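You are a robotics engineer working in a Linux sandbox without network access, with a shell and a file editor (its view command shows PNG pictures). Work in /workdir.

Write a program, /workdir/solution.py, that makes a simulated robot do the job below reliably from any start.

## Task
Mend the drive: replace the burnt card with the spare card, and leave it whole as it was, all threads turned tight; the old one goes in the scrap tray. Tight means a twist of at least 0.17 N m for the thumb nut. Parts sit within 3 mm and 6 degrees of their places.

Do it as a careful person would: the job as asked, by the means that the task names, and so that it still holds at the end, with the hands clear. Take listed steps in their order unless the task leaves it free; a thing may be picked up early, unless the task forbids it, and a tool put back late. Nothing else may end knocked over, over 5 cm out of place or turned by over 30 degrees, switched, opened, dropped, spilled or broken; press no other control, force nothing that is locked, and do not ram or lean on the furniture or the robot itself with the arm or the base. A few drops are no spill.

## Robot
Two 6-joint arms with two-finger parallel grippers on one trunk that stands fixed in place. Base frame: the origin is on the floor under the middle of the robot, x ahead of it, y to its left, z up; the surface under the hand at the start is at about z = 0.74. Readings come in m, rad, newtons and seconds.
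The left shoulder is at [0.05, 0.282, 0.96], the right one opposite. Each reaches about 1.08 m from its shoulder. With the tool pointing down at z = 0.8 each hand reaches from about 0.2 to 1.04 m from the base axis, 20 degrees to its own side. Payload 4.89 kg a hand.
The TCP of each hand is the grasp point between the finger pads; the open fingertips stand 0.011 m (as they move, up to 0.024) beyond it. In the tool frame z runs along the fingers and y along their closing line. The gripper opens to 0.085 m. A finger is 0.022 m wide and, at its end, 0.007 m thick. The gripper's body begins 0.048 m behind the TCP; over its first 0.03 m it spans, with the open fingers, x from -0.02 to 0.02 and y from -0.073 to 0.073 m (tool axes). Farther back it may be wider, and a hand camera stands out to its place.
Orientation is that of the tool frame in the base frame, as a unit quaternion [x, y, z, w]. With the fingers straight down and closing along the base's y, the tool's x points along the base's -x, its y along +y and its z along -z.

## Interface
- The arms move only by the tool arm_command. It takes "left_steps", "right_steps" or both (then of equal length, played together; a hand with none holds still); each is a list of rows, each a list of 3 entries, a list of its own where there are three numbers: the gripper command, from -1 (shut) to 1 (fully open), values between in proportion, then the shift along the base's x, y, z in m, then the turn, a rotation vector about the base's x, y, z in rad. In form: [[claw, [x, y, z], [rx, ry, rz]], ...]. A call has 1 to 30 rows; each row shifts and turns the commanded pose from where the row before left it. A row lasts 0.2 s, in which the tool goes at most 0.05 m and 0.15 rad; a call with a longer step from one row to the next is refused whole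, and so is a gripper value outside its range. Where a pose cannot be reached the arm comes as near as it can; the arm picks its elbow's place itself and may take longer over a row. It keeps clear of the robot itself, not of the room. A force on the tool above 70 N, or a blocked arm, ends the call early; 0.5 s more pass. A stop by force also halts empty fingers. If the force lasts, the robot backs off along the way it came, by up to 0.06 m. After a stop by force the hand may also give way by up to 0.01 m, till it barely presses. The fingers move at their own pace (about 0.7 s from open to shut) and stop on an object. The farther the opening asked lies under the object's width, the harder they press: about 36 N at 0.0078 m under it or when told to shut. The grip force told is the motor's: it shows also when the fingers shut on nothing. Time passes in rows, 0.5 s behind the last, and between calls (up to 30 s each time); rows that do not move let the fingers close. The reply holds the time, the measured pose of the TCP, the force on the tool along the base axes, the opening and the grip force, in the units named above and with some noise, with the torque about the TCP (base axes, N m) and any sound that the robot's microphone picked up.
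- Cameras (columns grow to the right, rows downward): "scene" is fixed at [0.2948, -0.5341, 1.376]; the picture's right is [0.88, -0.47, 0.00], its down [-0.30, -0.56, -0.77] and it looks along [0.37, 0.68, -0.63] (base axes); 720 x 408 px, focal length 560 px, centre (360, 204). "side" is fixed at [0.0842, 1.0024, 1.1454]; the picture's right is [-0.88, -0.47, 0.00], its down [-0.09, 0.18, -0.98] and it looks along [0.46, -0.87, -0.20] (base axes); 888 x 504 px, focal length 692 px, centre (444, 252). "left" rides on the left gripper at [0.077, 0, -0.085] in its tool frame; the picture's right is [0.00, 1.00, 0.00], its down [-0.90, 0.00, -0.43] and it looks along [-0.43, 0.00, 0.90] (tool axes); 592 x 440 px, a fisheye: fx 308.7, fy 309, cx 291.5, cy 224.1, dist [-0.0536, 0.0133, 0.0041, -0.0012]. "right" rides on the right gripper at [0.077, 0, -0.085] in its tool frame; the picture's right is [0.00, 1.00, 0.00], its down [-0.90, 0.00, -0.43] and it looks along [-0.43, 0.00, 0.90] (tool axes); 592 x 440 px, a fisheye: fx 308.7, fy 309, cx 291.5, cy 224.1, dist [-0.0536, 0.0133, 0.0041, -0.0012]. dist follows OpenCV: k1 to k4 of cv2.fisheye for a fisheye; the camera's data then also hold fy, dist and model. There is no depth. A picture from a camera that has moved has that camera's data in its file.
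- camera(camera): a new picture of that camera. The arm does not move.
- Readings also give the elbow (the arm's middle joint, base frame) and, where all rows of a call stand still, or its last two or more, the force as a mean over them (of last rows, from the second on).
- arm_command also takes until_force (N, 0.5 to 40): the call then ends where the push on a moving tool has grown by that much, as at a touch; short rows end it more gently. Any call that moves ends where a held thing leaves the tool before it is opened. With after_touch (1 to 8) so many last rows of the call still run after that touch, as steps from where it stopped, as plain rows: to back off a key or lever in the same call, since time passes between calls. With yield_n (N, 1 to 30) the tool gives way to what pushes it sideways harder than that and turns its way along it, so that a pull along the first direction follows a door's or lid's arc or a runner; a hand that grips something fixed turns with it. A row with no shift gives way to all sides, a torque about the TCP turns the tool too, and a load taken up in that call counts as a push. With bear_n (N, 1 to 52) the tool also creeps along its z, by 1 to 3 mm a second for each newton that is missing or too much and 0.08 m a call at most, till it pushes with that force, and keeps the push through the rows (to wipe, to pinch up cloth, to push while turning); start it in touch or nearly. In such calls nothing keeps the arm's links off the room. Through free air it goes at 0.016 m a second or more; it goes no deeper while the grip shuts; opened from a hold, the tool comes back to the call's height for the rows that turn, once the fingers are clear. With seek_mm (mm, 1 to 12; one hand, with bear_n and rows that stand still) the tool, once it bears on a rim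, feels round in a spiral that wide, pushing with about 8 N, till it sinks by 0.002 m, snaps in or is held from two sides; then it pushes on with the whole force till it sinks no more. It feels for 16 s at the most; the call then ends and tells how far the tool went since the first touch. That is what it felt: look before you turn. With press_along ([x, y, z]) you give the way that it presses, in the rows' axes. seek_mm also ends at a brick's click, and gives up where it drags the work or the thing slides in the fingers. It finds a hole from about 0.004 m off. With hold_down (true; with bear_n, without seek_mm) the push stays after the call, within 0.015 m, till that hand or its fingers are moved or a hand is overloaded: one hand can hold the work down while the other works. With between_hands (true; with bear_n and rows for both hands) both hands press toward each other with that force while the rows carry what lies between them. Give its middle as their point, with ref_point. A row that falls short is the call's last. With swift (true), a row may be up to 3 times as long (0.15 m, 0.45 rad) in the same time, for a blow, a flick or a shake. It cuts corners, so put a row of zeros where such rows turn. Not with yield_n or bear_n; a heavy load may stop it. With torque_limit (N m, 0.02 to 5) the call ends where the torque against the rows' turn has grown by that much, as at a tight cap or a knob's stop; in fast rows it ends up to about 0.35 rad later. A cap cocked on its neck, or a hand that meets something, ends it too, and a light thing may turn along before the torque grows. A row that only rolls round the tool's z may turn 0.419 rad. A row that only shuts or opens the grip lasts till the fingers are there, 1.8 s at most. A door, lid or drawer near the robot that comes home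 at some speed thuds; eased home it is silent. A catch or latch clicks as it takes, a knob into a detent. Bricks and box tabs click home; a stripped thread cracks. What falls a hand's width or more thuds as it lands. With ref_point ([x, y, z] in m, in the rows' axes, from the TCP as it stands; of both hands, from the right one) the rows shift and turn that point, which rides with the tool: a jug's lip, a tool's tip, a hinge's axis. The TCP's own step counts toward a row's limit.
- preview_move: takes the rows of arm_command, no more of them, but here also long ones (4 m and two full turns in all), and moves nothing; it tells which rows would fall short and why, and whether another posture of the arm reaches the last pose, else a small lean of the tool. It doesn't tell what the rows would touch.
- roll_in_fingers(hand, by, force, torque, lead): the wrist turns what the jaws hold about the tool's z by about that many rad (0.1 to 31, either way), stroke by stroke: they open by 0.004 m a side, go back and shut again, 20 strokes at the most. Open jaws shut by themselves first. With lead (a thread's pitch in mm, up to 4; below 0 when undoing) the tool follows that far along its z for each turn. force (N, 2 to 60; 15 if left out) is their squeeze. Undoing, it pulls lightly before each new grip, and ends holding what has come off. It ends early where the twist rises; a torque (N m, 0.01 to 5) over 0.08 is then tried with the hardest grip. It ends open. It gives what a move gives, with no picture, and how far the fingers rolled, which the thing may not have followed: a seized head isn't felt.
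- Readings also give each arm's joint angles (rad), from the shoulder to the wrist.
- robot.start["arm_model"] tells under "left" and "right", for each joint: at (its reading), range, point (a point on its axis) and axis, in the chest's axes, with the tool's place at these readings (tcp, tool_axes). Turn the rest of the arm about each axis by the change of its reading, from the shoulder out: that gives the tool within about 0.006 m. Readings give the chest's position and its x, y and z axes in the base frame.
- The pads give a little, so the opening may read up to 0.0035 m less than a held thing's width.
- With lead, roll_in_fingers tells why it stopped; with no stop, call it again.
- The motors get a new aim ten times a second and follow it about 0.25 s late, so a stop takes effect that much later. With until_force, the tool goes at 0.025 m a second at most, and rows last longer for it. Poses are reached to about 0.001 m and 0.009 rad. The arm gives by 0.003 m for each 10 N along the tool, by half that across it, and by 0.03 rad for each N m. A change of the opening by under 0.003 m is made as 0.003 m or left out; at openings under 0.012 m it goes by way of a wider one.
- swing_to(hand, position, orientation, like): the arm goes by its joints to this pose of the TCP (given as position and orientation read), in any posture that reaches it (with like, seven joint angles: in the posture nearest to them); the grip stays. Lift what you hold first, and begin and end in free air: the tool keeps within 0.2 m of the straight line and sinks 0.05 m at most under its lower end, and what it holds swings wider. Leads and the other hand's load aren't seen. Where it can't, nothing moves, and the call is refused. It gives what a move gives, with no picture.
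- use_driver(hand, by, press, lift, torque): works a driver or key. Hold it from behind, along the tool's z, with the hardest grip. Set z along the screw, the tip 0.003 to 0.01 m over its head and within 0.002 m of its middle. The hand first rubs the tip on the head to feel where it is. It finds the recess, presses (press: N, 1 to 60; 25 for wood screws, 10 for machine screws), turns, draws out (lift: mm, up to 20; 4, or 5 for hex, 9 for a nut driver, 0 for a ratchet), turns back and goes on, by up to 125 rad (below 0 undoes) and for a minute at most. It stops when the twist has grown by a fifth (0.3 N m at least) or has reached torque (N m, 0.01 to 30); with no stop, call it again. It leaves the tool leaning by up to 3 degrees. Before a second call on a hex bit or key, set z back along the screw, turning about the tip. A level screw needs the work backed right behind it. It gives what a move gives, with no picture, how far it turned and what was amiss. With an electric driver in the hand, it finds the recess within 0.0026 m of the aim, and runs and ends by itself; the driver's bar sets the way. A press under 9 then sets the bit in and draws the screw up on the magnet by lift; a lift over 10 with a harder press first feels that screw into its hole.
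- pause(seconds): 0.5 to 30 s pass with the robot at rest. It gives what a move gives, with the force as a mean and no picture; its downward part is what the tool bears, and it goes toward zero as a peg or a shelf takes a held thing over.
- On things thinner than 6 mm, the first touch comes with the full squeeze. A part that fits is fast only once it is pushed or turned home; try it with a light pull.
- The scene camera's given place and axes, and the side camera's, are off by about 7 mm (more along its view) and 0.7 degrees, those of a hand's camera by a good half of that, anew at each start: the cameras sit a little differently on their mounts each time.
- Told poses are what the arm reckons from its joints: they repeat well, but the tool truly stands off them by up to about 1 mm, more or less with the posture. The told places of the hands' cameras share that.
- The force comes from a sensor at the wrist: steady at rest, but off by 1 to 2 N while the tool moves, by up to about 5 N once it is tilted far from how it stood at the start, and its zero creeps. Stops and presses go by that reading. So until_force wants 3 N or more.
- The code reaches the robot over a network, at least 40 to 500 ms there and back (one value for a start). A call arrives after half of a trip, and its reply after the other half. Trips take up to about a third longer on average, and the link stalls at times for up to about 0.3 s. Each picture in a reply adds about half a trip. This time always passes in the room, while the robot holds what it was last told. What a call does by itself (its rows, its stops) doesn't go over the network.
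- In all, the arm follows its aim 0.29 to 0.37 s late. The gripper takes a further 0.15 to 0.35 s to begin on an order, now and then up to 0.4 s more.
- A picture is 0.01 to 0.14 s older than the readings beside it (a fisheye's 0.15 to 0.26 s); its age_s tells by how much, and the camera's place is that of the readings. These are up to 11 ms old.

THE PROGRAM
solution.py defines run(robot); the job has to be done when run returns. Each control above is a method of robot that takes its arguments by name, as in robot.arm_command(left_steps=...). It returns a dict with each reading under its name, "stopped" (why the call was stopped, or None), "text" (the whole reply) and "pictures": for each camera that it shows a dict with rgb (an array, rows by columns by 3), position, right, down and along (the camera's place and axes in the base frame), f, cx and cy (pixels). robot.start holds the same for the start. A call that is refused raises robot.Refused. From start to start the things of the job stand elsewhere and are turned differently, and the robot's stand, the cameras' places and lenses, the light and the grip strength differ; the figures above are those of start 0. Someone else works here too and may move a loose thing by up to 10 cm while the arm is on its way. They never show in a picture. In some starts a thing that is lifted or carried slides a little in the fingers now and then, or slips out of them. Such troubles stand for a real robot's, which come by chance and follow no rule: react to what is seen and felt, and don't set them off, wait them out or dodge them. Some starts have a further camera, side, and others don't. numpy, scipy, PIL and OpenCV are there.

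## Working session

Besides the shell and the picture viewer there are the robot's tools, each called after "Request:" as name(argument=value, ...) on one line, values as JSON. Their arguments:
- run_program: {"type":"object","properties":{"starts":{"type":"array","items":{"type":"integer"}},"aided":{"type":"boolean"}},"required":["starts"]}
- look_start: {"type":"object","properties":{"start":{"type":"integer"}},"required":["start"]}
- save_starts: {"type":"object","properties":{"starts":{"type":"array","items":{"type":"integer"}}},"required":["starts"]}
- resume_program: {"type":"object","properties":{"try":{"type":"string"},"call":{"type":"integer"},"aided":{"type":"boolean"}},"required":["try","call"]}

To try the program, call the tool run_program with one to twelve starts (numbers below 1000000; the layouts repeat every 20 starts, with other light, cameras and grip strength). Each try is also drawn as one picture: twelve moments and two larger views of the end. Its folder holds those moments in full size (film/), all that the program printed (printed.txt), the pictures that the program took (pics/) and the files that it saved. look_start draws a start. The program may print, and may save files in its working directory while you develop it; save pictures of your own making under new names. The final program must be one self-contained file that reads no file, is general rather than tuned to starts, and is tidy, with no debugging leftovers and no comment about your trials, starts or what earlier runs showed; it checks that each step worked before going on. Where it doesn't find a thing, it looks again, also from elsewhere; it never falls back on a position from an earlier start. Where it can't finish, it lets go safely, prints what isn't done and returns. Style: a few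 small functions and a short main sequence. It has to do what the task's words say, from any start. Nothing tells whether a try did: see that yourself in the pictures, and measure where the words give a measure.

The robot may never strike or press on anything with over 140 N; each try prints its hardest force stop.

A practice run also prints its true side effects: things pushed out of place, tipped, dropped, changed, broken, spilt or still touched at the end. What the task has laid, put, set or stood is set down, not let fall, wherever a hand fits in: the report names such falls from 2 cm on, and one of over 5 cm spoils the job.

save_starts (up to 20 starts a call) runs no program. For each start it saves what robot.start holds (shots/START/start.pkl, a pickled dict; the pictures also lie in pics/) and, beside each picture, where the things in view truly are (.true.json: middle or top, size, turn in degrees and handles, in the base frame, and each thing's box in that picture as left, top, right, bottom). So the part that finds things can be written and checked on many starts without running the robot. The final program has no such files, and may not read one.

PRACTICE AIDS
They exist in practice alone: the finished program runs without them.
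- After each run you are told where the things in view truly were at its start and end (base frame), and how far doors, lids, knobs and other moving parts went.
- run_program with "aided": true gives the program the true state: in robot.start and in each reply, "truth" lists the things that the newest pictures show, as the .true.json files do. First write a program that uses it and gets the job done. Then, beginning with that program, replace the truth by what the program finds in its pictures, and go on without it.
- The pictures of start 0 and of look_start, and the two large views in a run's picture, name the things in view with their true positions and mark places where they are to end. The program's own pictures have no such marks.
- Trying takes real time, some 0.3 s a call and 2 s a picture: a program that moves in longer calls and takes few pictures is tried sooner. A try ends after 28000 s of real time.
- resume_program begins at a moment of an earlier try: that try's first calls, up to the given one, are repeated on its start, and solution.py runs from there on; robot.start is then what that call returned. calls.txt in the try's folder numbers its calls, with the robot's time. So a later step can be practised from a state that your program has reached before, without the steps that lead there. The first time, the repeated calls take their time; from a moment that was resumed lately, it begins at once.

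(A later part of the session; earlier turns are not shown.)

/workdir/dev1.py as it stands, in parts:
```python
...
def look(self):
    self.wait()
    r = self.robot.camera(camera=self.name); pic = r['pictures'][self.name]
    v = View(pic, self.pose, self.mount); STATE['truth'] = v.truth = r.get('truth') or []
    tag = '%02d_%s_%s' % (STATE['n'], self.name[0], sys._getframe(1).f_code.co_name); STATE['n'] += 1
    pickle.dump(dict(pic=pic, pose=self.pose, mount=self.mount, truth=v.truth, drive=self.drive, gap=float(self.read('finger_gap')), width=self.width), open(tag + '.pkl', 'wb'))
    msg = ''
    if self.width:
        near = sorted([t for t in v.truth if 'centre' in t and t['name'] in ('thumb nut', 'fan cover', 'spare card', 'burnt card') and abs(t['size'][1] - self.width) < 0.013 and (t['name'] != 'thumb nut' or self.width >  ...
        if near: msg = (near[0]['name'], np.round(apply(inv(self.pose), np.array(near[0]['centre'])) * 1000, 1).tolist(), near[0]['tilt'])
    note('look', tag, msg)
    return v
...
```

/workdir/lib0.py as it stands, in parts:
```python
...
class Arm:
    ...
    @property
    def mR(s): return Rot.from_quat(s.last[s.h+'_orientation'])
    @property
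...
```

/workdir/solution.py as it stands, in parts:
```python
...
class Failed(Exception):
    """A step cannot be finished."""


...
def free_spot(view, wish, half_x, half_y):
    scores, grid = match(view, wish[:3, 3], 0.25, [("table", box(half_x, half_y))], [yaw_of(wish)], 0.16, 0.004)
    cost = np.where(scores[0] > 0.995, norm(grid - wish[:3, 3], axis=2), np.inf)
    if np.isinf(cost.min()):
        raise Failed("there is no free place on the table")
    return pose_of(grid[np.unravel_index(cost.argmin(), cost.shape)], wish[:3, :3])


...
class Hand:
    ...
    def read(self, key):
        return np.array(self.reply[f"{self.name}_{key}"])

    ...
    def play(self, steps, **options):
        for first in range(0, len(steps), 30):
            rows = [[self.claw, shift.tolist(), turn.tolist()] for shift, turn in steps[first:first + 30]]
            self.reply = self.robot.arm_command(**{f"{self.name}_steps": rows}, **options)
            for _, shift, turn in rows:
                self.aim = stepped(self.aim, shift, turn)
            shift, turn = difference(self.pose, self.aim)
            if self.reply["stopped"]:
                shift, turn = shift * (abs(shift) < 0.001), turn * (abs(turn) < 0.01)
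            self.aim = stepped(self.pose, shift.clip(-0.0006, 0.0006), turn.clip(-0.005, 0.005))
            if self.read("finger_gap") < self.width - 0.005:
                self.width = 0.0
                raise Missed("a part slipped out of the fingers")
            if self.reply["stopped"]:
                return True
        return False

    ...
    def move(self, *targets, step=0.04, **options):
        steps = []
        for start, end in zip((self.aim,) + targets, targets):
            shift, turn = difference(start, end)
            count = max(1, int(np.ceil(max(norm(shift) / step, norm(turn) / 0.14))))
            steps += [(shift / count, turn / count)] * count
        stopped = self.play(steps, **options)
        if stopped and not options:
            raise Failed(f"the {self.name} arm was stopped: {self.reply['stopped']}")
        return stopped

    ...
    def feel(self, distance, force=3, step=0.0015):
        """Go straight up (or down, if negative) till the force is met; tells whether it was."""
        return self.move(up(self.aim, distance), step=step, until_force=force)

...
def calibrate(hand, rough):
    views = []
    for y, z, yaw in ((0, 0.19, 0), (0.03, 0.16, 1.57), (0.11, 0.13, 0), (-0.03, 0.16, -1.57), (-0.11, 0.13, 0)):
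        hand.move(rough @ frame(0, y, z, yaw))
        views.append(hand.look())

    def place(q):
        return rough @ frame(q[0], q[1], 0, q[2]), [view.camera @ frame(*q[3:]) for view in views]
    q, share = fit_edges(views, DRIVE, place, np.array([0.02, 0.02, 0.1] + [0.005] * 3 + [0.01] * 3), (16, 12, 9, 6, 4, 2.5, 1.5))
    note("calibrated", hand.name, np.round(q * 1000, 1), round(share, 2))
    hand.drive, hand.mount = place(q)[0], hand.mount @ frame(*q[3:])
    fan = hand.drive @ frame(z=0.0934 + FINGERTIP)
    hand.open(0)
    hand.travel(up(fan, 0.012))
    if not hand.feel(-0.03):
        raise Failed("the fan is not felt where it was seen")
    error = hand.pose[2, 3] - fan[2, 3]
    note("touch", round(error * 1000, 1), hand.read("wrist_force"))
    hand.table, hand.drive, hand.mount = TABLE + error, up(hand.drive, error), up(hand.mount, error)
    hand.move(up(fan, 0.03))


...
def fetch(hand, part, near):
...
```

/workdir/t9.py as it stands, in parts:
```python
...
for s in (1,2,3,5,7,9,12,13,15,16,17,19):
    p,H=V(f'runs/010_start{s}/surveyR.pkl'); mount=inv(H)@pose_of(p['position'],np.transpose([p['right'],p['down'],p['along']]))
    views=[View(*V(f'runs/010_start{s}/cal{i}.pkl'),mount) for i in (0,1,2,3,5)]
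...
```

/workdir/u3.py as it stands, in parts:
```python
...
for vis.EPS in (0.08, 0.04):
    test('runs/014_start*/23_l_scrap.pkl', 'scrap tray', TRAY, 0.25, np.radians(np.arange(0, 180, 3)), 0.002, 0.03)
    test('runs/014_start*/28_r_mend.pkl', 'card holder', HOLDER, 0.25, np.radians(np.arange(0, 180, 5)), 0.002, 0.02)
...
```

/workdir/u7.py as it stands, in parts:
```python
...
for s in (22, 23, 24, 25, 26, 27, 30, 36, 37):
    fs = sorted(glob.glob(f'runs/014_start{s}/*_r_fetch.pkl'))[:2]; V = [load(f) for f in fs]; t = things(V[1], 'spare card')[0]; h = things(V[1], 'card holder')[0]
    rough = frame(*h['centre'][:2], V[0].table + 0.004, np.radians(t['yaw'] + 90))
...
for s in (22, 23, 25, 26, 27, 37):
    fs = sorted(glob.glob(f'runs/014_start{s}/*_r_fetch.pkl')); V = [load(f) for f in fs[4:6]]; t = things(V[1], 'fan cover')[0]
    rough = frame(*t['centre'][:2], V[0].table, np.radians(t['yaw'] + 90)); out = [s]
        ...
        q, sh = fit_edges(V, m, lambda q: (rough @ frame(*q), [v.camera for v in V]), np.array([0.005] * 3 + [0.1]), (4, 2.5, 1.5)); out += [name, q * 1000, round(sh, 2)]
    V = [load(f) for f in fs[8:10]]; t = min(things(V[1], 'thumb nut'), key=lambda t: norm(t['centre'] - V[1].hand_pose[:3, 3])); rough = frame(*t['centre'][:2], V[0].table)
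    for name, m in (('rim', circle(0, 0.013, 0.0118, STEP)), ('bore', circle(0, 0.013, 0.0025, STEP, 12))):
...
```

```bash
cd /workdir && cat > core.py <<'EOF'
import cv2
import numpy as np
from numpy import pi
from numpy.linalg import inv, norm
from scipy.ndimage import gaussian_filter1d
from scipy.optimize import least_squares
from scipy.spatial.transform import Rotation


class Failed(Exception):
    """A step cannot be finished."""


class Missed(Failed):
    """A part is not, or no longer, in the fingers; the step may be tried again."""


# ---------------------------------------------------------------- frames

def pose_of(position, rotation):
    pose = np.eye(4)
    pose[:3, :3], pose[:3, 3] = rotation, position
    return pose


def frame(x=0.0, y=0.0, z=0.0, yaw=0.0, roll=0.0, pitch=0.0):
    return pose_of([x, y, z], Rotation.from_euler("ZXY", [yaw, roll, pitch]).as_matrix())


def apply(pose, points):
    return points @ pose[:3, :3].T + pose[:3, 3]


def yaw_of(pose):
    return np.arctan2(pose[1, 0], pose[0, 0])


def difference(start, end):
    return end[:3, 3] - start[:3, 3], Rotation.from_matrix(end[:3, :3] @ start[:3, :3].T).as_rotvec()


def apart(a, b):
    return norm(a[:2, 3] - b[:2, 3])


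def stepped(pose, shift, turn):
    return pose_of(pose[:3, 3] + shift, Rotation.from_rotvec(turn).as_matrix() @ pose[:3, :3])


def up(pose, height):
    return frame(z=height) @ pose


def at_height(pose, z):
    return up(pose, z - pose[2, 3])


# ---------------------------------------------------------------- shapes

STEP, RISE, FALL, LINE = range(4)


def stroke(a, b, z, kind=STEP):
    """Edge points as rows of place, direction and kind."""
    run = np.subtract(b, a)
    count = max(3, int(norm(run) / 0.003))
    return np.array([[*(a + (k + 0.5) / count * run), z, *run / norm(run), 0, kind] for k in range(count)])


def outline(x0, x1, y0, y1, z, kind=STEP, corner=0.002):
    sides = [((x0 + corner, y0), (x1 - corner, y0)), ((x1, y0 + corner), (x1, y1 - corner)),
             ((x1 - corner, y1), (x0 + corner, y1)), ((x0, y1 - corner), (x0, y0 + corner))]
    return np.vstack([stroke(a, b, z, kind) for a, b in sides])


def circle(radius, z, kind=STEP, count=32, y=0.0):
    return np.array([[radius * np.cos(a), y + radius * np.sin(a), z, -np.sin(a), np.cos(a), 0, kind]
                     for a in np.linspace(0, 2 * pi, count, endpoint=False)])


def grille(z):
    return [circle(radius, z, LINE) for radius in (0.01733, 0.01333, 0.00933)]


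class Part:
    """A thing at rest: its edges as seen from above, how often it repeats in a turn, and its grip."""

    def __init__(self, name, edges, repeats, grip=None, width=None):
        self.name, self.edges, self.repeats, self.grip, self.width = name, np.vstack(edges), repeats, grip, width


TABLE = 0.74
FINGERTIP = 0.024
CLEAR = 0.15
STUDS = (-0.11, 0.11)
SLOTS = (-0.069, -0.023, 0.023, 0.069)
FAN_TOP, NUT_SEAT, COVER_SEAT, CARD_SEAT, CARD_HEIGHT, HOLDER_SEAT = 0.0934, 0.0735, 0.066, 0.0147, 0.0515, 0.004
PITCH = 0.0008
SWING = 2.15
TIGHT = 0.24
ROUND = 24

BORE = circle(0.0025, 0.013, count=12)
BLOCK = outline(-0.022, 0.022, -0.03, 0.03, 0.018)
FINS = [stroke((-0.0105, 0.0035 * k), (-0.006, 0.0035 * k), 0.0492, LINE) for k in range(-3, 4)]
CARD_GRIP = frame(x=-0.005, z=0.0455, yaw=pi / 2)

DRIVE = Part("drive", [outline(-0.0522, 0.0383, -0.1322, 0.1322, 0.0047, RISE, 0.008),
                       outline(-0.0429, 0.0331, -0.0981, 0.0981, 0.0105, FALL, 0.005),
                       *grille(FAN_TOP), *[circle(0.0118, 0.086, y=y) for y in STUDS]], 1)
TRAY = Part("scrap tray", [outline(-0.055, 0.055, -0.045, 0.045, 0.028, corner=0.01)], 2)
HOLDER = Part("card holder", [BLOCK], 2)
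NUT = Part("thumb nut", [circle(0.0118, 0.013), BORE], ROUND, frame(z=0.0262), 0.0235)
NUT_UPTURNED = Part("thumb nut", [circle(0.0118, 0.008), BORE], ROUND, frame(z=0.0245), 0.0235)
COVER = Part("fan cover", [*grille(0.0274), outline(-0.02, 0.02, -0.02, 0.02, 0.0267, corner=0.004),
                           *[outline(-0.013, 0.013, y - 0.003, y + 0.003, 0.002, corner=0.001) for y in SLOTS[::3]]],
             2, frame(z=0.032), 0.04)
CARD = Part("card", FINS, 1, CARD_GRIP, 0.0116)
CARD_IN_HOLDER = Part("spare card", [BLOCK, *FINS], 1, CARD_GRIP, 0.0116)
CARD_FACE_DOWN = Part("card", [outline(-0.0305, 0.0135, -0.02, 0.02, 0.012), stroke((-0.038, -0.016), (-0.038, 0.016), 0.012)],
                      1, frame(z=0.0275), 0.04)
CARD_FACE_UP = Part("card", [outline(-0.0305, 0.0135, -0.02, 0.02, 0.0016), outline(-0.011, 0.011, -0.011, 0.011, 0.012)],
                    1, frame(z=0.0275), 0.022)


# ---------------------------------------------------------------- seeing

def sample(image, pixels):
    return cv2.remap(image, pixels.astype(np.float32), None, cv2.INTER_CUBIC)


def grid_on(pose, half, cell):
    return apply(pose, cell * np.moveaxis(np.mgrid[-half:half + 1, -half:half + 1, :1][..., 0], 0, -1))


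class View:
    """A picture of a hand's fisheye camera, with the camera's pose."""

    def __init__(self, picture, camera):
        self.lens, self.camera, self.rgb = picture, camera, picture["rgb"].astype(np.float32)

    def project(self, points, camera=None):
        camera = self.camera if camera is None else camera
        x, y, z = np.moveaxis((points - camera[:3, 3]) @ camera[:3, :3], -1, 0)
        radius = np.hypot(x, y) + 1e-12
        angle = np.arctan2(radius, z)
        scale = angle * np.polyval([*self.lens["dist"][::-1], 1], angle ** 2) / radius
        return np.stack([self.lens["cx"] + self.lens["f"] * scale * x, self.lens["cy"] + self.lens["fy"] * scale * y], -1)

    def colours(self, points):
        return np.log(sample(self.rgb, self.project(points)).clip(0) + 25)

    def search(self, part, near, span, cell):
        """The score and pose, in the plane of near, at which the part's edges agree best with the picture's."""
        edges = part.edges
        margin = int(norm(edges[:, :2], axis=1).max() / cell) + 2
        yaws = np.linspace(0, 2 * pi / part.repeats, 1 + 4 * margin // part.repeats, endpoint=False)
        scores = 0
        for z in np.unique(edges[:, 2]):
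            plan = cv2.GaussianBlur(self.colours(grid_on(near @ frame(z=z), int(span / cell) + margin, cell)), (0, 0), 0.8)
            slope = np.gradient(plan, axis=0) + 1j * np.gradient(plan, axis=1)
            grain = (slope ** 2).sum(2) / ((abs(slope) ** 2).sum(2) + 0.04 ** 2)
            x, y, _, dx, dy = edges[edges[:, 2] == z, :5].T
            kernels = np.zeros((len(yaws), 2 * margin + 1, 2 * margin + 1), np.complex64)
            for kernel, turn in zip(kernels, np.exp(1j * yaws)):
                spot = np.round(turn * (x + 1j * y) / cell) + margin * (1 + 1j)
                np.add.at(kernel, (spot.real.astype(int), spot.imag.astype(int)), -(turn * (dx + 1j * dy)) ** 2)
            scores += np.array([cv2.filter2D(grain.real, -1, k.real) + cv2.filter2D(grain.imag, -1, k.imag) for k in kernels])
        scores = scores[:, margin:-margin, margin:-margin] / len(edges)
        k, i, j = np.unravel_index(scores.argmax(), scores.shape)
        return scores.max(), near @ frame(*(np.array([i, j]) - int(span / cell)) * cell, 0, yaws[k])

    def trace(self, edges, pose, reach, camera):
        """For each edge point: whether an edge is seen within reach pixels, its pixel, and the way across it."""
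        points = apply(pose, edges[:, :3])
        pixels = self.project(points, camera)
        along = self.project(points + 1e-4 * edges[:, 3:6] @ pose[:3, :3].T, camera) - pixels
        along /= norm(along, axis=1, keepdims=True) + 1e-12
        across = np.c_[along[:, 1], -along[:, 0]]
        offsets = np.arange(-reach - 2, reach + 2.01, 0.25)
        profile = sum(sample(self.rgb, (pixels + k * along)[:, None] + offsets[:, None] * across[:, None])
                      for k in (-1, 0, 1)) / 3
        slope = 4 * gaussian_filter1d(profile, 2.5, axis=1, order=1)
        ridge = -16 * gaussian_filter1d(profile.mean(2), 3.5, axis=1, order=2)
        response = np.choose(edges[:, 6:].astype(int), [norm(slope, axis=2), slope[..., 0], -slope[..., 0], ridge])
        peak = (response >= np.roll(response, 1, 1)) & (response > np.roll(response, -1, 1)) & (abs(offsets) <= reach)
        score = peak * np.clip(response, 0, 25) * np.exp(-0.85 * (offsets / reach) ** 2)
        rows, best = np.arange(len(edges)), score.argmax(1).clip(1, len(offsets) - 2)
        before, top, after = (response[rows, best + k] for k in (-1, 0, 1))
        offset = offsets[best] + 0.25 * np.clip((before - after) / (2 * (before - 2 * top + after) - 1e-9), -1, 1)
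        seen = (score[rows, best] > 0) & (top > 2.5)
        return seen, (pixels + offset[:, None] * across)[seen], across[seen]


def fit(views, part, rough, spread, reaches):
    """Fit the part's pose and a correction of the camera's mount; spread tells how far each may be off."""
    def placed(q):
        return rough @ frame(*q[:6]), [view.camera @ frame(*q[6:]) for view in views]

    def misfit(change):
        pose, cameras = placed(change * spread)
        points = apply(pose, part.edges[:, :3])
        return np.concatenate([((view.project(points[seen], camera) - pixels) * across).sum(1)
                               for view, camera, (seen, pixels, across) in zip(views, cameras, traces)] + [0.3 * change])

    change = np.zeros(12)
    for reach in reaches:
        pose, cameras = placed(change * spread)
        traces = [view.trace(part.edges, pose, reach, camera) for view, camera in zip(views, cameras)]
        result = least_squares(misfit, change, loss="cauchy", f_scale=max(0.3, reach / 5), max_nfev=15)
        change = result.x
    share = (abs(result.fun[:-12]) < 0.6).sum() / (len(part.edges) * len(views))
    return share, placed(change * spread)[0], frame(*(change * spread)[6:])


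# ---------------------------------------------------------------- moving

class Hand:
    """One arm. Its poses are level when the fingers point down; the camera is then on the -x side."""

    def __init__(self, robot, name):
        self.robot, self.name, self.reply = robot, name, robot.start
        picture = robot.start["pictures"][name]
        axes = np.transpose([picture["right"], picture["down"], picture["along"]])
        self.mount = inv(self.pose) @ pose_of(picture["position"], axes)
        self.aim, self.drive = self.pose, frame(0.6, 0, TABLE)
        self.claw, self.part, self.held = 1.0, None, None

    def read(self, key):
        return np.array(self.reply[f"{self.name}_{key}"])

    @property
    def pose(self):
        return pose_of(self.read("position"), Rotation.from_quat(self.read("orientation")).as_matrix() * [-1, 1, -1])

    @property
    def table(self):
        return self.drive[2, 3]

    def play(self, steps, **options):
        """Run steps of shift and turn; tells whether they were stopped early."""
        for first in range(0, len(steps), 30):
            rows = [[self.claw, shift.tolist(), turn.tolist()] for shift, turn in steps[first:first + 30]]
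            self.reply = self.robot.arm_command(**{f"{self.name}_steps": rows}, **options)
            for _, shift, turn in rows:
                self.aim = stepped(self.aim, shift, turn)
            shift, turn = difference(self.pose, self.aim)
            if self.reply["stopped"]:
                shift, turn = shift * (abs(shift) < 0.001), turn * (abs(turn) < 0.01)
            self.aim = stepped(self.pose, shift.clip(-0.0006, 0.0006), turn.clip(-0.005, 0.005))
            if self.part and (self.read("finger_gap") < self.part.width - 0.005 or "left the tool" in str(self.reply["stopped"])):
                name, self.part = self.part.name, None
                raise Missed(f"the {name} slipped out of the fingers")
            if self.reply["stopped"]:
                return True
        return False

    def wait(self, rows=1, **options):
        return self.play([(np.zeros(3), np.zeros(3))] * rows, **options)

    def move(self, *targets, step=0.04, **options):
        steps = []
        for start, end in zip((self.aim,) + targets, targets):
            shift, turn = difference(start, end)
            count = max(1, int(np.ceil(max(norm(shift) / step, norm(turn) / 0.14))))
            steps += [(shift / count, turn / count)] * count
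        stopped = self.play(steps, **options)
        if stopped and not options:
            raise Failed(f"the {self.name} arm was stopped: {self.reply['stopped']}")
        return stopped

    def travel(self, target):
        """Go by a way that is clear of everything on the table."""
        height = self.table + CLEAR
        self.move(at_height(self.aim, max(height, self.aim[2, 3])), at_height(target, max(height, target[2, 3])), target)

    def feel(self, distance, force=3, step=0.0015):
        """Go straight up (or down, if negative) till the force is met; tells whether it was."""
        return self.move(up(self.aim, distance), step=step, until_force=force)

    def twist(self, angle, step=0.4, **options):
        """Turn about the fingers' axis; a held nut is followed along its thread."""
        count = int(np.ceil(abs(angle) / step))
        turn = self.aim[:3, 2] * angle / count
        return self.play([(turn * PITCH / (2 * pi) * bool(self.part), turn)] * count, **options)

    def open(self, gap):
        self.claw, self.part = gap / 0.0425 - 1, None
        self.wait()

    def grip(self, part):
        self.open(0)
        if abs(self.read("finger_gap") - part.width) > 0.003:
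            self.open(part.width + 0.016)
            raise Missed(f"the fingers did not close on the {part.name}")
        self.part = part

    def look(self, pose):
        self.travel(pose)
        self.wait()
        return View(self.robot.camera(camera=self.name)["pictures"][self.name], self.pose @ self.mount)

    def retire(self):
        self.travel(frame(0.5, 0.46 if self.name == "left" else -0.46, self.table + 0.32))


# ---------------------------------------------------------------- finding

def calibrate(hand):
    """Find the drive, and use it to true the camera's mount and the table's height."""
    for x in (0.62, 0.52, 0.7):
        score, rough = hand.look(frame(x, 0, TABLE + 0.29)).search(DRIVE, frame(x - 0.03, 0, TABLE), 0.18, 0.002)
        if score < 0.35 or abs(yaw_of(rough)) > 0.5:
            continue
        views = [hand.look(rough @ frame(0, y, z, yaw))
                 for y, z, yaw in ((0, 0.19, 0), (0.03, 0.16, 1.57), (0.11, 0.13, 0), (-0.03, 0.16, -1.57), (-0.11, 0.13, 0))]
        spread = np.array([0.02, 0.02, 0, 0.1, 0, 0] + [0.005] * 3 + [0.01] * 3)
        share, drive, correction = fit(views, DRIVE, rough, spread, (16, 12, 9, 6, 4, 2.5, 1.5))
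        if share > 0.5:
            break
    else:
        raise Failed("the drive is not found")
    fan = drive @ frame(z=FAN_TOP + FINGERTIP)
    hand.open(0)
    hand.travel(up(fan, 0.012))
    if not hand.feel(-0.03):
        raise Failed("the fan is not felt where it was seen")
    error = hand.pose[2, 3] - fan[2, 3]
    hand.drive, hand.mount = up(drive, error), up(hand.mount @ correction, error)


def inspect(hand, parts, near):
    """Look closely from three sides; gives the part that lies there and its pose, or None."""
    x, y = min(near[0, 3], hand.drive[0, 3] + 0.1), near[1, 3]
    views = [hand.look(frame(x, y, hand.table + CLEAR, yaw)) for yaw in (-1.1, 1.1, 0)]
    spread = np.array([0.005, 0.005, 0.005, 0.1, 0.1, 0.1] + [0] * 6)
    fits = [(*fit(views, part, view.search(part, near, 0.02, 0.001)[1], spread, (5, 4, 2.5, 1.5))[:2], part)
            for part in parts for view in views]
    share, pose, part = max(fits, key=lambda found: found[0])
    if share < 0.6:
        return None
    return part, frame(*pose[:3, 3], yaw_of(pose)) if pose[2, 2] > np.cos(0.1) else pose


def locate(hand, parts, near):
    """Look for a part on the table, first round near and then from elsewhere."""
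    lookouts = [hand.drive @ frame(x, y, 0.24) for x in (0.08, -0.08, -0.2) for y in (0, -0.2, 0.2)]
    for lookout in sorted(lookouts, key=lambda pose: apart(pose, near @ frame(0.04))):
        view, middle = hand.look(lookout), lookout @ frame(x=-0.05, z=-0.24)
        score, rough = max((view.search(part, middle, 0.2, 0.0015) for part in parts), key=lambda found: found[0])
        found = score > 0.55 and inspect(hand, parts, rough)
        if found:
            return found
    raise Failed(f"the {parts[0].name} is not found")


def free_spot(hand, x, y, half_x, half_y):
    """The patch of bare table that is nearest to a wished place in front of the drive."""
    wish, cell = hand.drive @ frame(x, y), 0.004
    grid = grid_on(wish, 70, cell)
    colours = cv2.GaussianBlur(hand.look(up(wish, 0.25)).colours(grid), (0, 0), 0.6)
    red, green, blue = np.moveaxis(colours - np.median(colours[30:70, 30:110], axis=(0, 1)), 2, 0)
    bare = (np.hypot(red - green, blue - green) < 0.13) & (green > -0.8)
    free = cv2.blur(bare.astype(float), (round(2 * half_y / cell), round(2 * half_x / cell))) > 0.995
    if not free.any():
        raise Failed("there is no free place on the table")
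    return pose_of(min(grid[free], key=lambda place: norm(place - wish[:3, 3])), wish[:3, :3])


def redness(hand):
    """How red the card in each slot is."""
    view = hand.look(hand.drive @ frame(-0.02, 0, 0.17))
    faces = [view.colours(grid_on(hand.drive @ frame(0, y, 0.046, pitch=pi / 2), 18, 0.001)) for y in SLOTS]
    return np.array([(face[..., 0] - face[..., 1]).clip(0).mean() for face in faces])


# ---------------------------------------------------------------- handling

def take(hand, part, pose, attempt=0):
    grips = [pose @ frame(yaw=2 * pi * k / max(2, part.repeats)) @ frame(yaw=0) for k in range(max(2, part.repeats))]
    grips = [pose @ part.grip @ frame(yaw=2 * pi * k / max(2, part.repeats)) for k in range(max(2, part.repeats))]
    grip = min(grips, key=lambda grip: abs(yaw_of(grip) - (0.3, -0.5, 0.9, -1.4)[attempt % 4]))
    hand.open(part.width + 0.016)
    hand.travel(grip @ frame(z=0.035))
    if hand.move(grip, step=0.004, until_force=6) and norm(difference(hand.pose, grip)[0]) > 0.003:
        raise Missed(f"something is in the way of the {part.name}")
    hand.grip(part)
    x, _, z = (inv(hand.pose) @ grip)[:3, 3]
    hand.held = frame(x, 0, z) @ (inv(part.grip) if part.repeats > 1 else inv(grip) @ pose)


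def lower(hand, pose):
    """Lower the held part till it bears; pose is where it is to stand."""
    hand.travel(up(pose @ inv(hand.held), 0.015))
    if not hand.feel(-0.025, step=0.002):
        raise Failed(f"the {hand.part.name} finds nothing to stand on")


def let_go(hand):
    hand.open(hand.part.width + 0.014)
    hand.move(hand.aim @ frame(z=0.04), step=0.008)


def insert(hand, seat, lead_in, depth, force):
    """Guide the held part onto its seat: it meets its guide lead_in above it, and is on once within depth."""
    def height():
        return (hand.pose @ hand.held)[2, 3] - seat[2, 3]

    hand.travel(up(seat @ inv(hand.held), lead_in + 0.012))
    for _ in range(2):
        hand.move(up(seat @ inv(hand.held), lead_in + 0.007))
    hand.feel(-lead_in - 0.012, force)
    if height() > depth:
        hand.wait(3, bear_n=max(force, 8), seek_mm=4, press_along=[0, 0, -1])
        hand.feel(-lead_in, force)
    return height() < depth


def persist(hand, fetch, step):
    """Fetch a part and do a step with it; both again when the part is missed or lost."""
    for attempt in range(6):
        try:
            fetch(attempt)
            return step()
        except Missed as reason:
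            trouble = reason
            hand.open(max(0.05, float(hand.read("finger_gap"))))
    raise Failed(trouble)
EOF
cat > vis.py <<'EOF'
from core import *
import pickle, glob, time
np.set_printoptions(suppress=True, linewidth=200, precision=2)
def load(f):
    d = pickle.load(open(f, 'rb')); v = View(d['pic'], d['pose'] @ d['mount']); v.truth = d['truth']; v.d = d; v.name = f[5:-4]; v.hand_pose = d['pose']
    v.table = TABLE if d['drive'] is None else d['drive'][2, 3]
    return v
def things(v, name): return [t for t in v.truth if t['name'] == name and 'centre' in t]
def sheet(ims, cols, name='m.png'):
    ims = list(ims)
    while len(ims) % cols: ims.append(np.zeros_like(ims[0]))
    cv2.imwrite(name, np.vstack([np.hstack(ims[i:i + cols]) for i in range(0, len(ims), cols)]))
def zoom(v, layers, centre, half, sc, text=None):
    c = np.round(v.project(np.array(centre, float))).astype(int)
    img = cv2.getRectSubPix(v.lens['rgb'][..., ::-1].copy(), (2 * half + 1, 2 * half + 1), tuple(map(float, c)))
    img = cv2.resize(img, None, fx=sc, fy=sc, interpolation=cv2.INTER_CUBIC)
    for model, pose in layers:
        for p in v.project(apply(pose, model[:, :3])):
            q = (p - c + half + 0.5) * sc - 0.5; cv2.circle(img, tuple(np.round(q).astype(int).tolist()), 1, (255, 0, 255), -1)
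    cv2.putText(img, text or v.name.replace('_start', '/'), (2, 12), 0, 0.4, (0, 0, 255), 1)
    return img
EOF
cat > u8.py <<'EOF'
from vis import *
class H:
    def __init__(s, v): s.v = v; s.drive = v.d['drive']; s.table = v.table
    def look(s, p): return s.v
for f in sorted(glob.glob('runs/014_start*/22_l_scrap.pkl')):
    v = load(f); print(v.name, redness(H(v)), end='; ')
print()
for f in sorted(glob.glob('runs/014_start*/54_r_mend.pkl')):
    v = load(f); print(v.name, redness(H(v)), end='; ')
print()
ims = []
for f in sorted(glob.glob('runs/014_start*/18_r_choose_spot.pkl')):
    v = load(f); p = free_spot(H(v), -0.17, 0, 0.04, 0.137); print((inv(v.d['drive']) @ p)[:2, 3], end=' ')
    wish = v.d['drive'] @ frame(-0.17, 0); grid = grid_on(wish, 70, 0.004); colours = cv2.GaussianBlur(v.colours(grid), (0, 0), 0.6)
    red, green, blue = np.moveaxis(colours - np.median(colours[30:70, 30:110], axis=(0, 1)), 2, 0)
    bare = (np.hypot(red - green, blue - green) < 0.13) & (green > -0.8)
    im = (np.exp(colours) - 25).clip(0, 255).astype(np.uint8)[..., ::-1].copy(); im2 = im.copy(); im2[~bare] = (0, 0, 255); ims += [cv2.resize(np.hstack([im, im2]), None, fx=1.6, fy=1.6)]
sheet(ims, 3)
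for f in sorted(glob.glob('runs/014_start2[2-4]/06_r_mend.pkl')):
    v = load(f); t = time.time(); s, p = v.search(DRIVE, frame(0.59, 0, TABLE), 0.18, 0.002); print(s, p[:2, 3], yaw_of(p), time.time() - t)
EOF
python u8.py
```

```text
014_start22/22_l_scrap [0.11 0.22 0.22 0.2 ]; 014_start23/22_l_scrap [0.06 0.27 0.3  0.24]; 014_start24/22_l_scrap [0.07 0.21 0.24 0.24]; 014_start25/22_l_scrap [0.06 0.16 0.18 0.17]; 014_start26/22_l_scrap [0.04 0.19 0.19 0.23]; 014_start27/22_l_scrap [0.03 0.14 0.13 0.15]; 014_start30/22_l_scrap [0.04 0.19 0.18 0.17]; 014_start36/22_l_scrap [0.05 0.2  0.19 0.18]; 014_start37/22_l_scrap [0.01 0.15 0.19 0.2 ]; 
014_start22/54_r_mend [0.04 0.04 0.05 0.06]; 014_start23/54_r_mend [0.11 0.07 0.11 0.13]; 014_start25/54_r_mend [0.03 0.03 0.03 0.03]; 014_start26/54_r_mend [0.03 0.01 0.02 0.04]; 014_start27/54_r_mend [0.02 0.01 0.01 0.03]; 014_start37/54_r_mend [0.02 0.01 0.02 0.05]; 
[-0.17  0.  ] [-0.17  0.  ] [-0.17  0.  ] [-0.17  0.  ] [-0.17  0.  ] [-0.17 -0.  ] [-0.17  0.  ] [-0.17  0.  ] [-0.22  0.  ] 0.46739283 [ 0.7 -0. ] -3.1305695214719345 12.918033361434937
0.6222638 [0.66 0.05] 0.0 12.915716171264648
0.56416976 [0.67 0.  ] 0.0 11.738716840744019
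```

View /workdir/m.png

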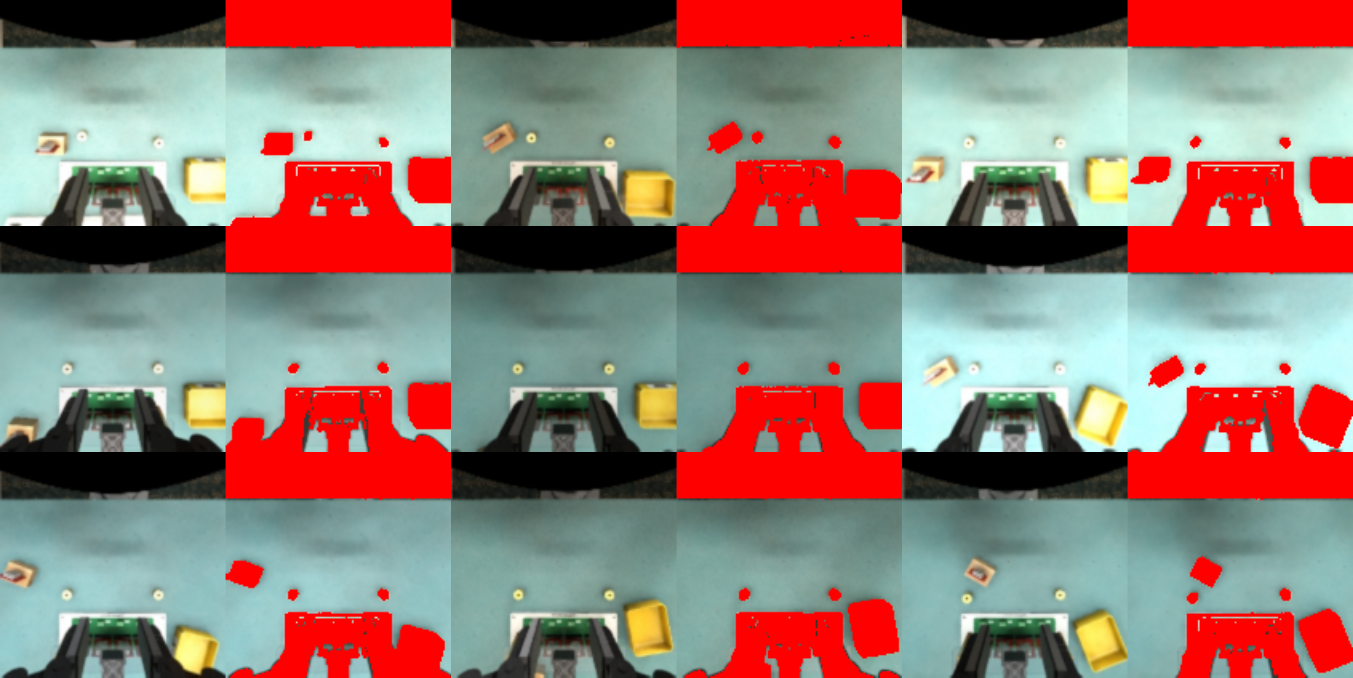

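```bash
cd /workdir && python - <<'EOF'
s = open('core.py').read()
s = s[:s.index("# ---------------------------------------------------------------- handling")]
def rep(a, b, n=1):
    global s
    assert s.count(a) >= 1, a
    s = s.replace(a, b)
rep('''    """A thing at rest: its edges as seen from above, how often it repeats in a turn, and its grip."""

    def __init__(self, name, edges, repeats, grip=None, width=None):
        self.name, self.edges, self.repeats, self.grip, self.width = name, np.vstack(edges), repeats, grip, width''',
'''    """A thing at rest: its edges as seen from above, the range of yaw to look for it in, and its grip."""

    def __init__(self, name, edges, turn, grip=None, width=None):
        self.name, self.edges, self.turn, self.grip, self.width = name, np.vstack(edges), turn, grip, width''')
rep("ROUND = 24\n", "")
rep("for y in STUDS]], 1)", "for y in STUDS]], 1.0)")
rep("corner=0.01)], 2)", "corner=0.01)], pi)")
rep("[BLOCK], 2)", "[BLOCK], pi)")
rep("BORE], ROUND,", "BORE], 0,")
rep("             2, frame(z=0.032)", "             pi, frame(z=0.032)")
rep("FINS, 1, CARD", "FINS, 2 * pi, CARD"); rep("*FINS], 1,", "*FINS], 2 * pi,"); rep("  1, frame(z=0.0275)", "  2 * pi, frame(z=0.0275)")
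rep("def search(self, part, near, span, cell):", "def search(self, part, near, span, cell, skip=()):")
rep("yaws = np.linspace(0, 2 * pi / part.repeats, 1 + 4 * margin // part.repeats, endpoint=False)",
    "yaws = np.linspace(-part.turn / 2, part.turn / 2, 1 + int(0.6 * margin * part.turn))")
rep('''        k, i, j = np.unravel_index(scores.argmax(), scores.shape)
        return scores.max(), near @ frame(*(np.array([i, j]) - int(span / cell)) * cell, 0, yaws[k])''',
'''        places = grid_on(near, int(span / cell), cell)
        for pose in skip:
            scores[:, norm(places - pose[:3, 3], axis=2) < 0.02] = 0
        k, i, j = np.unravel_index(scores.argmax(), scores.shape)
        return scores.max(), pose_of(places[i, j], near[:3, :3]) @ frame(yaw=yaws[k])''')
rep("if score < 0.35 or abs(yaw_of(rough)) > 0.5:", "if score < 0.35:")
a = s.index("def locate("); b = s.index("def free_spot(")
s = s[:a] + '''def locate(hand, parts, near):
    """Look for a part on the table, first round near and then from elsewhere."""
    lookouts = [hand.drive @ frame(x, y, 0.24) for x in (0.08, -0.06, -0.18) for y in (0, -0.2, 0.2)]
    wrong = []
    for lookout in sorted(lookouts, key=lambda pose: apart(pose, up(near, 0) @ frame(0.04))):
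        view, middle = hand.look(lookout), lookout @ frame(x=-0.05, z=-0.24)
        for _ in range(3):
            score, rough = max((view.search(part, middle, 0.2, 0.0015, wrong) for part in parts), key=lambda found: found[0])
            if score < 0.6:
                break
            found = inspect(hand, parts, rough)
            if found:
                return found
            wrong.append(rough)
    raise Failed(f"the {parts[0].name} is not found")


''' + s[b:]
rep("return np.array([(face[..., 0] - face[..., 1]).clip(0).mean() for face in faces])", "return np.array([np.percentile(face[..., 0] - face[..., 1], 85) for face in faces])")
s += '''def lies_in(hand, tray):
    """Whether something dark covers part of the tray's floor."""
    red, _, blue = np.moveaxis(hand.look(up(tray, CLEAR)).colours(grid_on(up(tray, 0.012), 20, 0.002)), 2, 0)
    return ((red - blue < 0.4) & (red < np.log(190))).mean() > 0.12


# ---------------------------------------------------------------- handling

def take(hand, part, pose, yaw=0.0):
    """Grip a part; a round one at the given yaw."""
    grip = pose @ part.grip
    if part.turn == 0:
        grip = grip @ frame(yaw=yaw - yaw_of(grip))
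    elif abs(yaw_of(grip) - 0.3) > pi / 2:
        grip = grip @ frame(yaw=pi)
    hand.open(part.width + 0.016)
    hand.travel(grip @ frame(z=0.035))
    if hand.move(grip, step=0.004, until_force=6) and norm(difference(hand.pose, grip)[0]) > 0.003:
        raise Missed(f"something is in the way of the {part.name}")
    hand.grip(part)
    x, _, z = (inv(hand.pose) @ grip)[:3, 3]
    hand.held = frame(x, 0, z) @ (inv(grip) @ pose if part.turn > pi else inv(part.grip))


def set_down(hand, pose):
    """Lower the held part till it bears at the pose, let it go and draw back."""
    hand.travel(up(pose @ inv(hand.held), 0.03))
    if not hand.feel(-0.04, step=0.003) or (hand.pose @ hand.held)[2, 3] > pose[2, 3] + 0.012:
        raise Missed(f"the {hand.part.name} does not come to rest at its place")
    let_go(hand)


def let_go(hand):
    hand.open(hand.part.width + 0.014)
    hand.move(hand.aim @ frame(z=0.04), step=0.008)


def insert(hand, seat, lead_in, depth, force):
    """Guide the held part onto its seat: it meets its guide lead_in above it, and is on once within depth."""
    def height():
        return (hand.pose @ hand.held)[2, 3] - seat[2, 3]

    hand.travel(up(seat @ inv(hand.held), lead_in + 0.014))
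    hand.move(up(seat @ inv(hand.held), lead_in + 0.008))
    hand.feel(-lead_in - 0.013, force)
    if height() > depth:
        hand.wait(3, bear_n=max(force, 8), seek_mm=4, press_along=[0, 0, -1])
        hand.feel(-lead_in, force)
    if height() > depth:
        raise Missed(f"the {hand.part.name} does not go onto its seat")


def persist(hand, parts, seat, near, step):
    """Fetch a part from near and do a step with it; look for it again whenever it is missed or lost."""
    for yaw in (0, 0.8, -0.8, 1.5, 0, -1.5, 0.4):
        try:
            if not hand.part:
                found = apart(near, seat) < 0.05 and inspect(hand, parts[:1], seat)
                part, pose = found or locate(hand, parts, near)
                take(hand, part, pose, yaw)
            return step()
        except Missed as reason:
            trouble, near = reason, hand.pose
            if not hand.part:
                hand.open(0.06)
    raise Failed(trouble)


def unscrew(hand):
    """Turn the held nut till a light pull lifts it."""
    start = hand.aim @ frame(yaw=-SWING - yaw_of(hand.aim))
    turned = 0
    while hand.feel(0.005, 6):
        if turned > 70:
            raise Failed("a thumb nut does not come off")
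        hand.move(up(start, turned * PITCH / (2 * pi)) @ frame(yaw=yaw_of(hand.aim) + SWING))
        stroke = SWING - yaw_of(hand.aim)
        hand.twist(stroke)
        turned += stroke
        hand.open(NUT.width + 0.012)
        hand.twist(-2 * SWING)
        hand.move(up(start, turned * PITCH / (2 * pi)))
        hand.grip(NUT)


def tighten(hand):
    """Turn the held nut in small steps till the wrist, at rest, bears a tight twist."""
    rest = hand.read("wrist_torque")[2]
    for _ in range(30):
        hand.play([(np.zeros(3), np.array([0, 0, turn])) for turn in (-0.03, 0, 0)])
        if abs(hand.read("wrist_torque")[2] - rest) > TIGHT:
            return True
    return False


def screw(hand, seat):
    turned = 0
    while turned < 70:
        start = yaw_of(hand.pose)
        snug = hand.twist(-SWING - start, torque_limit=0.1)
        turned += start - yaw_of(hand.pose)
        hand.open(NUT.width + 0.012)
        hand.twist(SWING - yaw_of(hand.pose))
        hand.move(up(seat, max(0, THREAD - turned * PITCH / (2 * pi))) @ frame(yaw=SWING - yaw_of(seat)) @ NUT.grip)
        hand.grip(NUT)
        if snug and tighten(hand):
            break
    let_go(hand)
    if not THREAD - 0.001 < turned * PITCH / (2 * pi) < THREAD + 0.002:
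        raise Missed("a thumb nut does not run down its thread")


# ---------------------------------------------------------------- the steps

def take_off_nut(hand, seat):
    def step():
        unscrew(hand)
        set_down(hand, spot @ frame(yaw=pi / 2))

    spot = free_spot(hand, -0.1, (inv(hand.drive) @ seat)[1, 3], 0.04, 0.04)
    persist(hand, [NUT, NUT_UPTURNED], seat, seat, step)
    return spot


def take_off_cover(hand, seat):
    def step():
        hand.move(up(hand.aim, 0.03), step=0.006)
        set_down(hand, spot)

    spot = free_spot(hand, -0.17, 0, 0.04, 0.137)
    persist(hand, [COVER], seat, seat, step)
    return spot


def find_burnt_card(hand):
    red = redness(hand)
    if red.min() > 0.6 * np.median(red):
        raise Failed("no burnt card is seen")
    return hand.drive @ frame(0, SLOTS[red.argmin()], CARD_SEAT)


def scrap(hand, seat):
    def step():
        hand.move(up(hand.aim, 0.015), step=0.003)
        front = hand.drive @ frame(-0.09, (inv(hand.drive) @ hand.aim)[1, 3], CLEAR, pi / 2)
        hand.move(front, frame(front[0, 3], tray[1, 3], front[2, 3]))
        now = hand.look(up(frame(*tray[:3, 3]), CLEAR)).search(TRAY, tray, 0.12, 0.0015)[1]
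        set_down(hand, frame(*now[:3, 3]) @ frame(0, -0.02, 0.005, roll=-0.5) @ frame(yaw=-pi / 2))
        if not lies_in(hand, now):
            raise Missed("the burnt card is not in the tray")

    tray = locate(hand, [TRAY], hand.drive @ frame(y=0.2))[1]
    take(hand, CARD, seat)
    persist(hand, [CARD, CARD_FACE_DOWN, CARD_FACE_UP], seat, seat, step)


def plug_spare(hand, seat):
    def step():
        hand.move(up(hand.aim, 0.025), step=0.005)
        insert(hand, seat, 0.007, 0.0045, 14)
        let_go(hand)

    persist(hand, [CARD_IN_HOLDER], seat, hand.drive @ frame(y=-0.2), step)
    top = seat @ frame(z=CARD_HEIGHT + FINGERTIP, yaw=pi / 2)
    hand.open(0)
    hand.move(up(top, 0.01))
    if not hand.feel(-0.016, 12, 0.001) or hand.pose[2, 3] > top[2, 3] + 0.0015:
        raise Failed("the spare card is not home")


def put_on_cover(hand, seat, spot):
    def step():
        insert(hand, seat, 0.0205, 0.01, 6)
        let_go(hand)

    persist(hand, [COVER], seat, spot, step)


def put_on_nut(hand, seat, spot):
    def step():
        unscrew(hand)
        insert(hand, seat, 0.0175, 0.012, 6)
        screw(hand, seat)

    persist(hand, [NUT, NUT_UPTURNED], seat, spot, step)


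def mend(left, right):
    for hand, other in ((left, right), (right, left)):
        other.retire()
        calibrate(hand)
    nut_seats = [right.drive @ frame(0, y, NUT_SEAT) for y in STUDS]
    cover_seat = right.drive @ frame(z=COVER_SEAT)
    nut_spots = [take_off_nut(right, seat) for seat in nut_seats]
    cover_spot = take_off_cover(right, cover_seat)
    right.retire()
    slot = find_burnt_card(left)
    scrap(left, slot)
    left.retire()
    plug_spare(right, right.drive @ inv(left.drive) @ slot)
    put_on_cover(right, cover_seat, cover_spot)
    for seat, spot in zip(nut_seats, nut_spots):
        put_on_nut(right, seat, spot)
    right.retire()


def run(robot):
    left, right = Hand(robot, "left"), Hand(robot, "right")
    try:
        mend(left, right)
    except Failed as reason:
        print("Not done:", reason)
'''
rep("PITCH = 0.0008\n", "PITCH, THREAD = 0.0008, 0.0048\n")
open('core.py', 'w').write(s)
EOF
cat > dev2.py <<'EOF'

# ---- development harness
import pickle, sys, traceback, time, random
np.set_printoptions(suppress=True, linewidth=200, precision=2)
LOG = open('log.txt', 'w'); STATE = {'n': 0, 'truth': [], 't': 0, 'events': []}
def note(*a):
    print(round(STATE['t']), *a, file=LOG, flush=True)
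def event(*a):
    note('EVENT', *a); STATE['events'].append(' '.join(map(str, a)))
LOOSE = ('thumb nut', 'fan cover', 'spare card', 'burnt card', 'card holder', 'scrap tray')
def nearest(p, names=LOOSE):
    T = [t for t in STATE['truth'] if t['name'] in names and 'centre' in t]
    return min(T, key=lambda t: norm(np.array(t['centre']) - p)) if T else None
def snap(self, tag):
    r = self.robot.camera(camera=self.name); pic = r['pictures'][self.name]
    v = View(pic, self.pose @ self.mount); STATE['truth'] = r.get('truth') or []
    tag = '%03d_%s_%s' % (STATE['n'], self.name[0], tag); STATE['n'] += 1
    pickle.dump(dict(pic=pic, pose=self.pose, mount=self.mount, truth=STATE['truth'], drive=self.drive), open(tag + '.pkl', 'wb'))
    return v
def look(self, pose):
    self.travel(pose); self.wait()
    return snap(self, sys._getframe(1).f_code.co_name.strip('<>') if sys._getframe(1).f_code.co_name != '<listcomp>' else sys._getframe(2).f_code.co_name)
Hand.look = look
_play = Hand.play
def play(self, steps, **o):
    try:
        return _play(self, steps, **o)
    finally:
        STATE['t'] = self.reply['time']
        if self.reply.get('heard'): note('heard', self.reply['heard'])
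        if self.reply['stopped'] and not o: note('STOPPED', self.reply['stopped'])
        if 'until_force' in o or 'bear_n' in o:
            note('   ', sys._getframe(2).f_code.co_name, sys._getframe(3).f_code.co_name, list(o.values()), bool(self.reply['stopped']), np.round((inv(self.drive) @ self.pose)[:3, 3] * 1000, 1), self.read('wrist_force'))
        if sys._getframe(1).f_code.co_name == 'tighten': STATE.setdefault('tq', []).append(float(self.read('wrist_torque')[2]))
Hand.play = play
_init = Missed.__init__
def init(self, *a):
    _init(self, *a); event('MISSED', round(STATE['t']), *a)
Missed.__init__ = init
def mm(a, b): return np.round(np.r_[difference(a, b)] * 1000, 1)
def wrap(name, after):
    f = globals()[name]
    def g(*a, **k):
        t = time.process_time(); r = f(*a, **k); after(r, time.process_time() - t, *a); return r
    globals()[name] = g
def a_inspect(r, dt, hand, parts, near):
    if not r: return note('inspect NONE', STATE['n'], parts[0].name, near[:3, 3] * 1000, np.round(STATE['shares'][-3 * len(parts):], 2), round(dt, 1))
    t = nearest(r[1][:3, 3]); k = [n for n, p in globals().items() if p is r[0]][0]
    note('inspect', STATE['n'], k, np.round(r[1][:3, 3] * 1000, 1), round(np.degrees(yaw_of(r[1])), 1), 'tilt', round(np.degrees(np.arccos(min(1, r[1][2, 2])))), np.round(STATE['shares'][-3 * len(parts):], 2), round(dt, 1), t and (t['name'], t['centre'], t['yaw'], t['tilt']))
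wrap('inspect', a_inspect)
wrap('fit', lambda r, dt, *a: STATE.setdefault('shares', []).append(r[0]))
wrap('calibrate', lambda r, dt, h: note('calibrated', np.round(h.drive[:3, 3] * 1000, 1), round(yaw_of(h.drive), 4), round(STATE['shares'][-1], 2), round(dt, 1)))
wrap('redness', lambda r, dt, h: note('redness', r))
wrap('lies_in', lambda r, dt, *a: note('lies_in', r))
wrap('tighten', lambda r, dt, h: note('tighten', r, np.array(STATE.pop('tq'))))
def a_insert(r, dt, hand, seat, *a):
    note('inserted', hand.part.name, mm(seat, hand.pose @ hand.held))
wrap('insert', a_insert)
_search = View.search
def search(self, part, near, span, cell, skip=()):
    r = _search(self, part, near, span, cell, skip)
    if span > 0.05: note('search', STATE['n'], part.name, round(float(r[0]), 2), np.round(r[1][:2, 3] * 1000))
    return r
View.search = search
def run(robot):
    left, right = Hand(robot, "left"), Hand(robot, "right"); STATE['hands'] = left, right
    try:
        mend(left, right); print('done', round(STATE['t']), STATE['events'])
    except Exception as e:
        note(traceback.format_exc()); print('Not done:', repr(e)[:200], round(STATE['t']), STATE['events'])
EOF
cat core.py dev2.py > solution.py; python -c "import solution"; rm -f log.txt
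```

```text
(no output)
```

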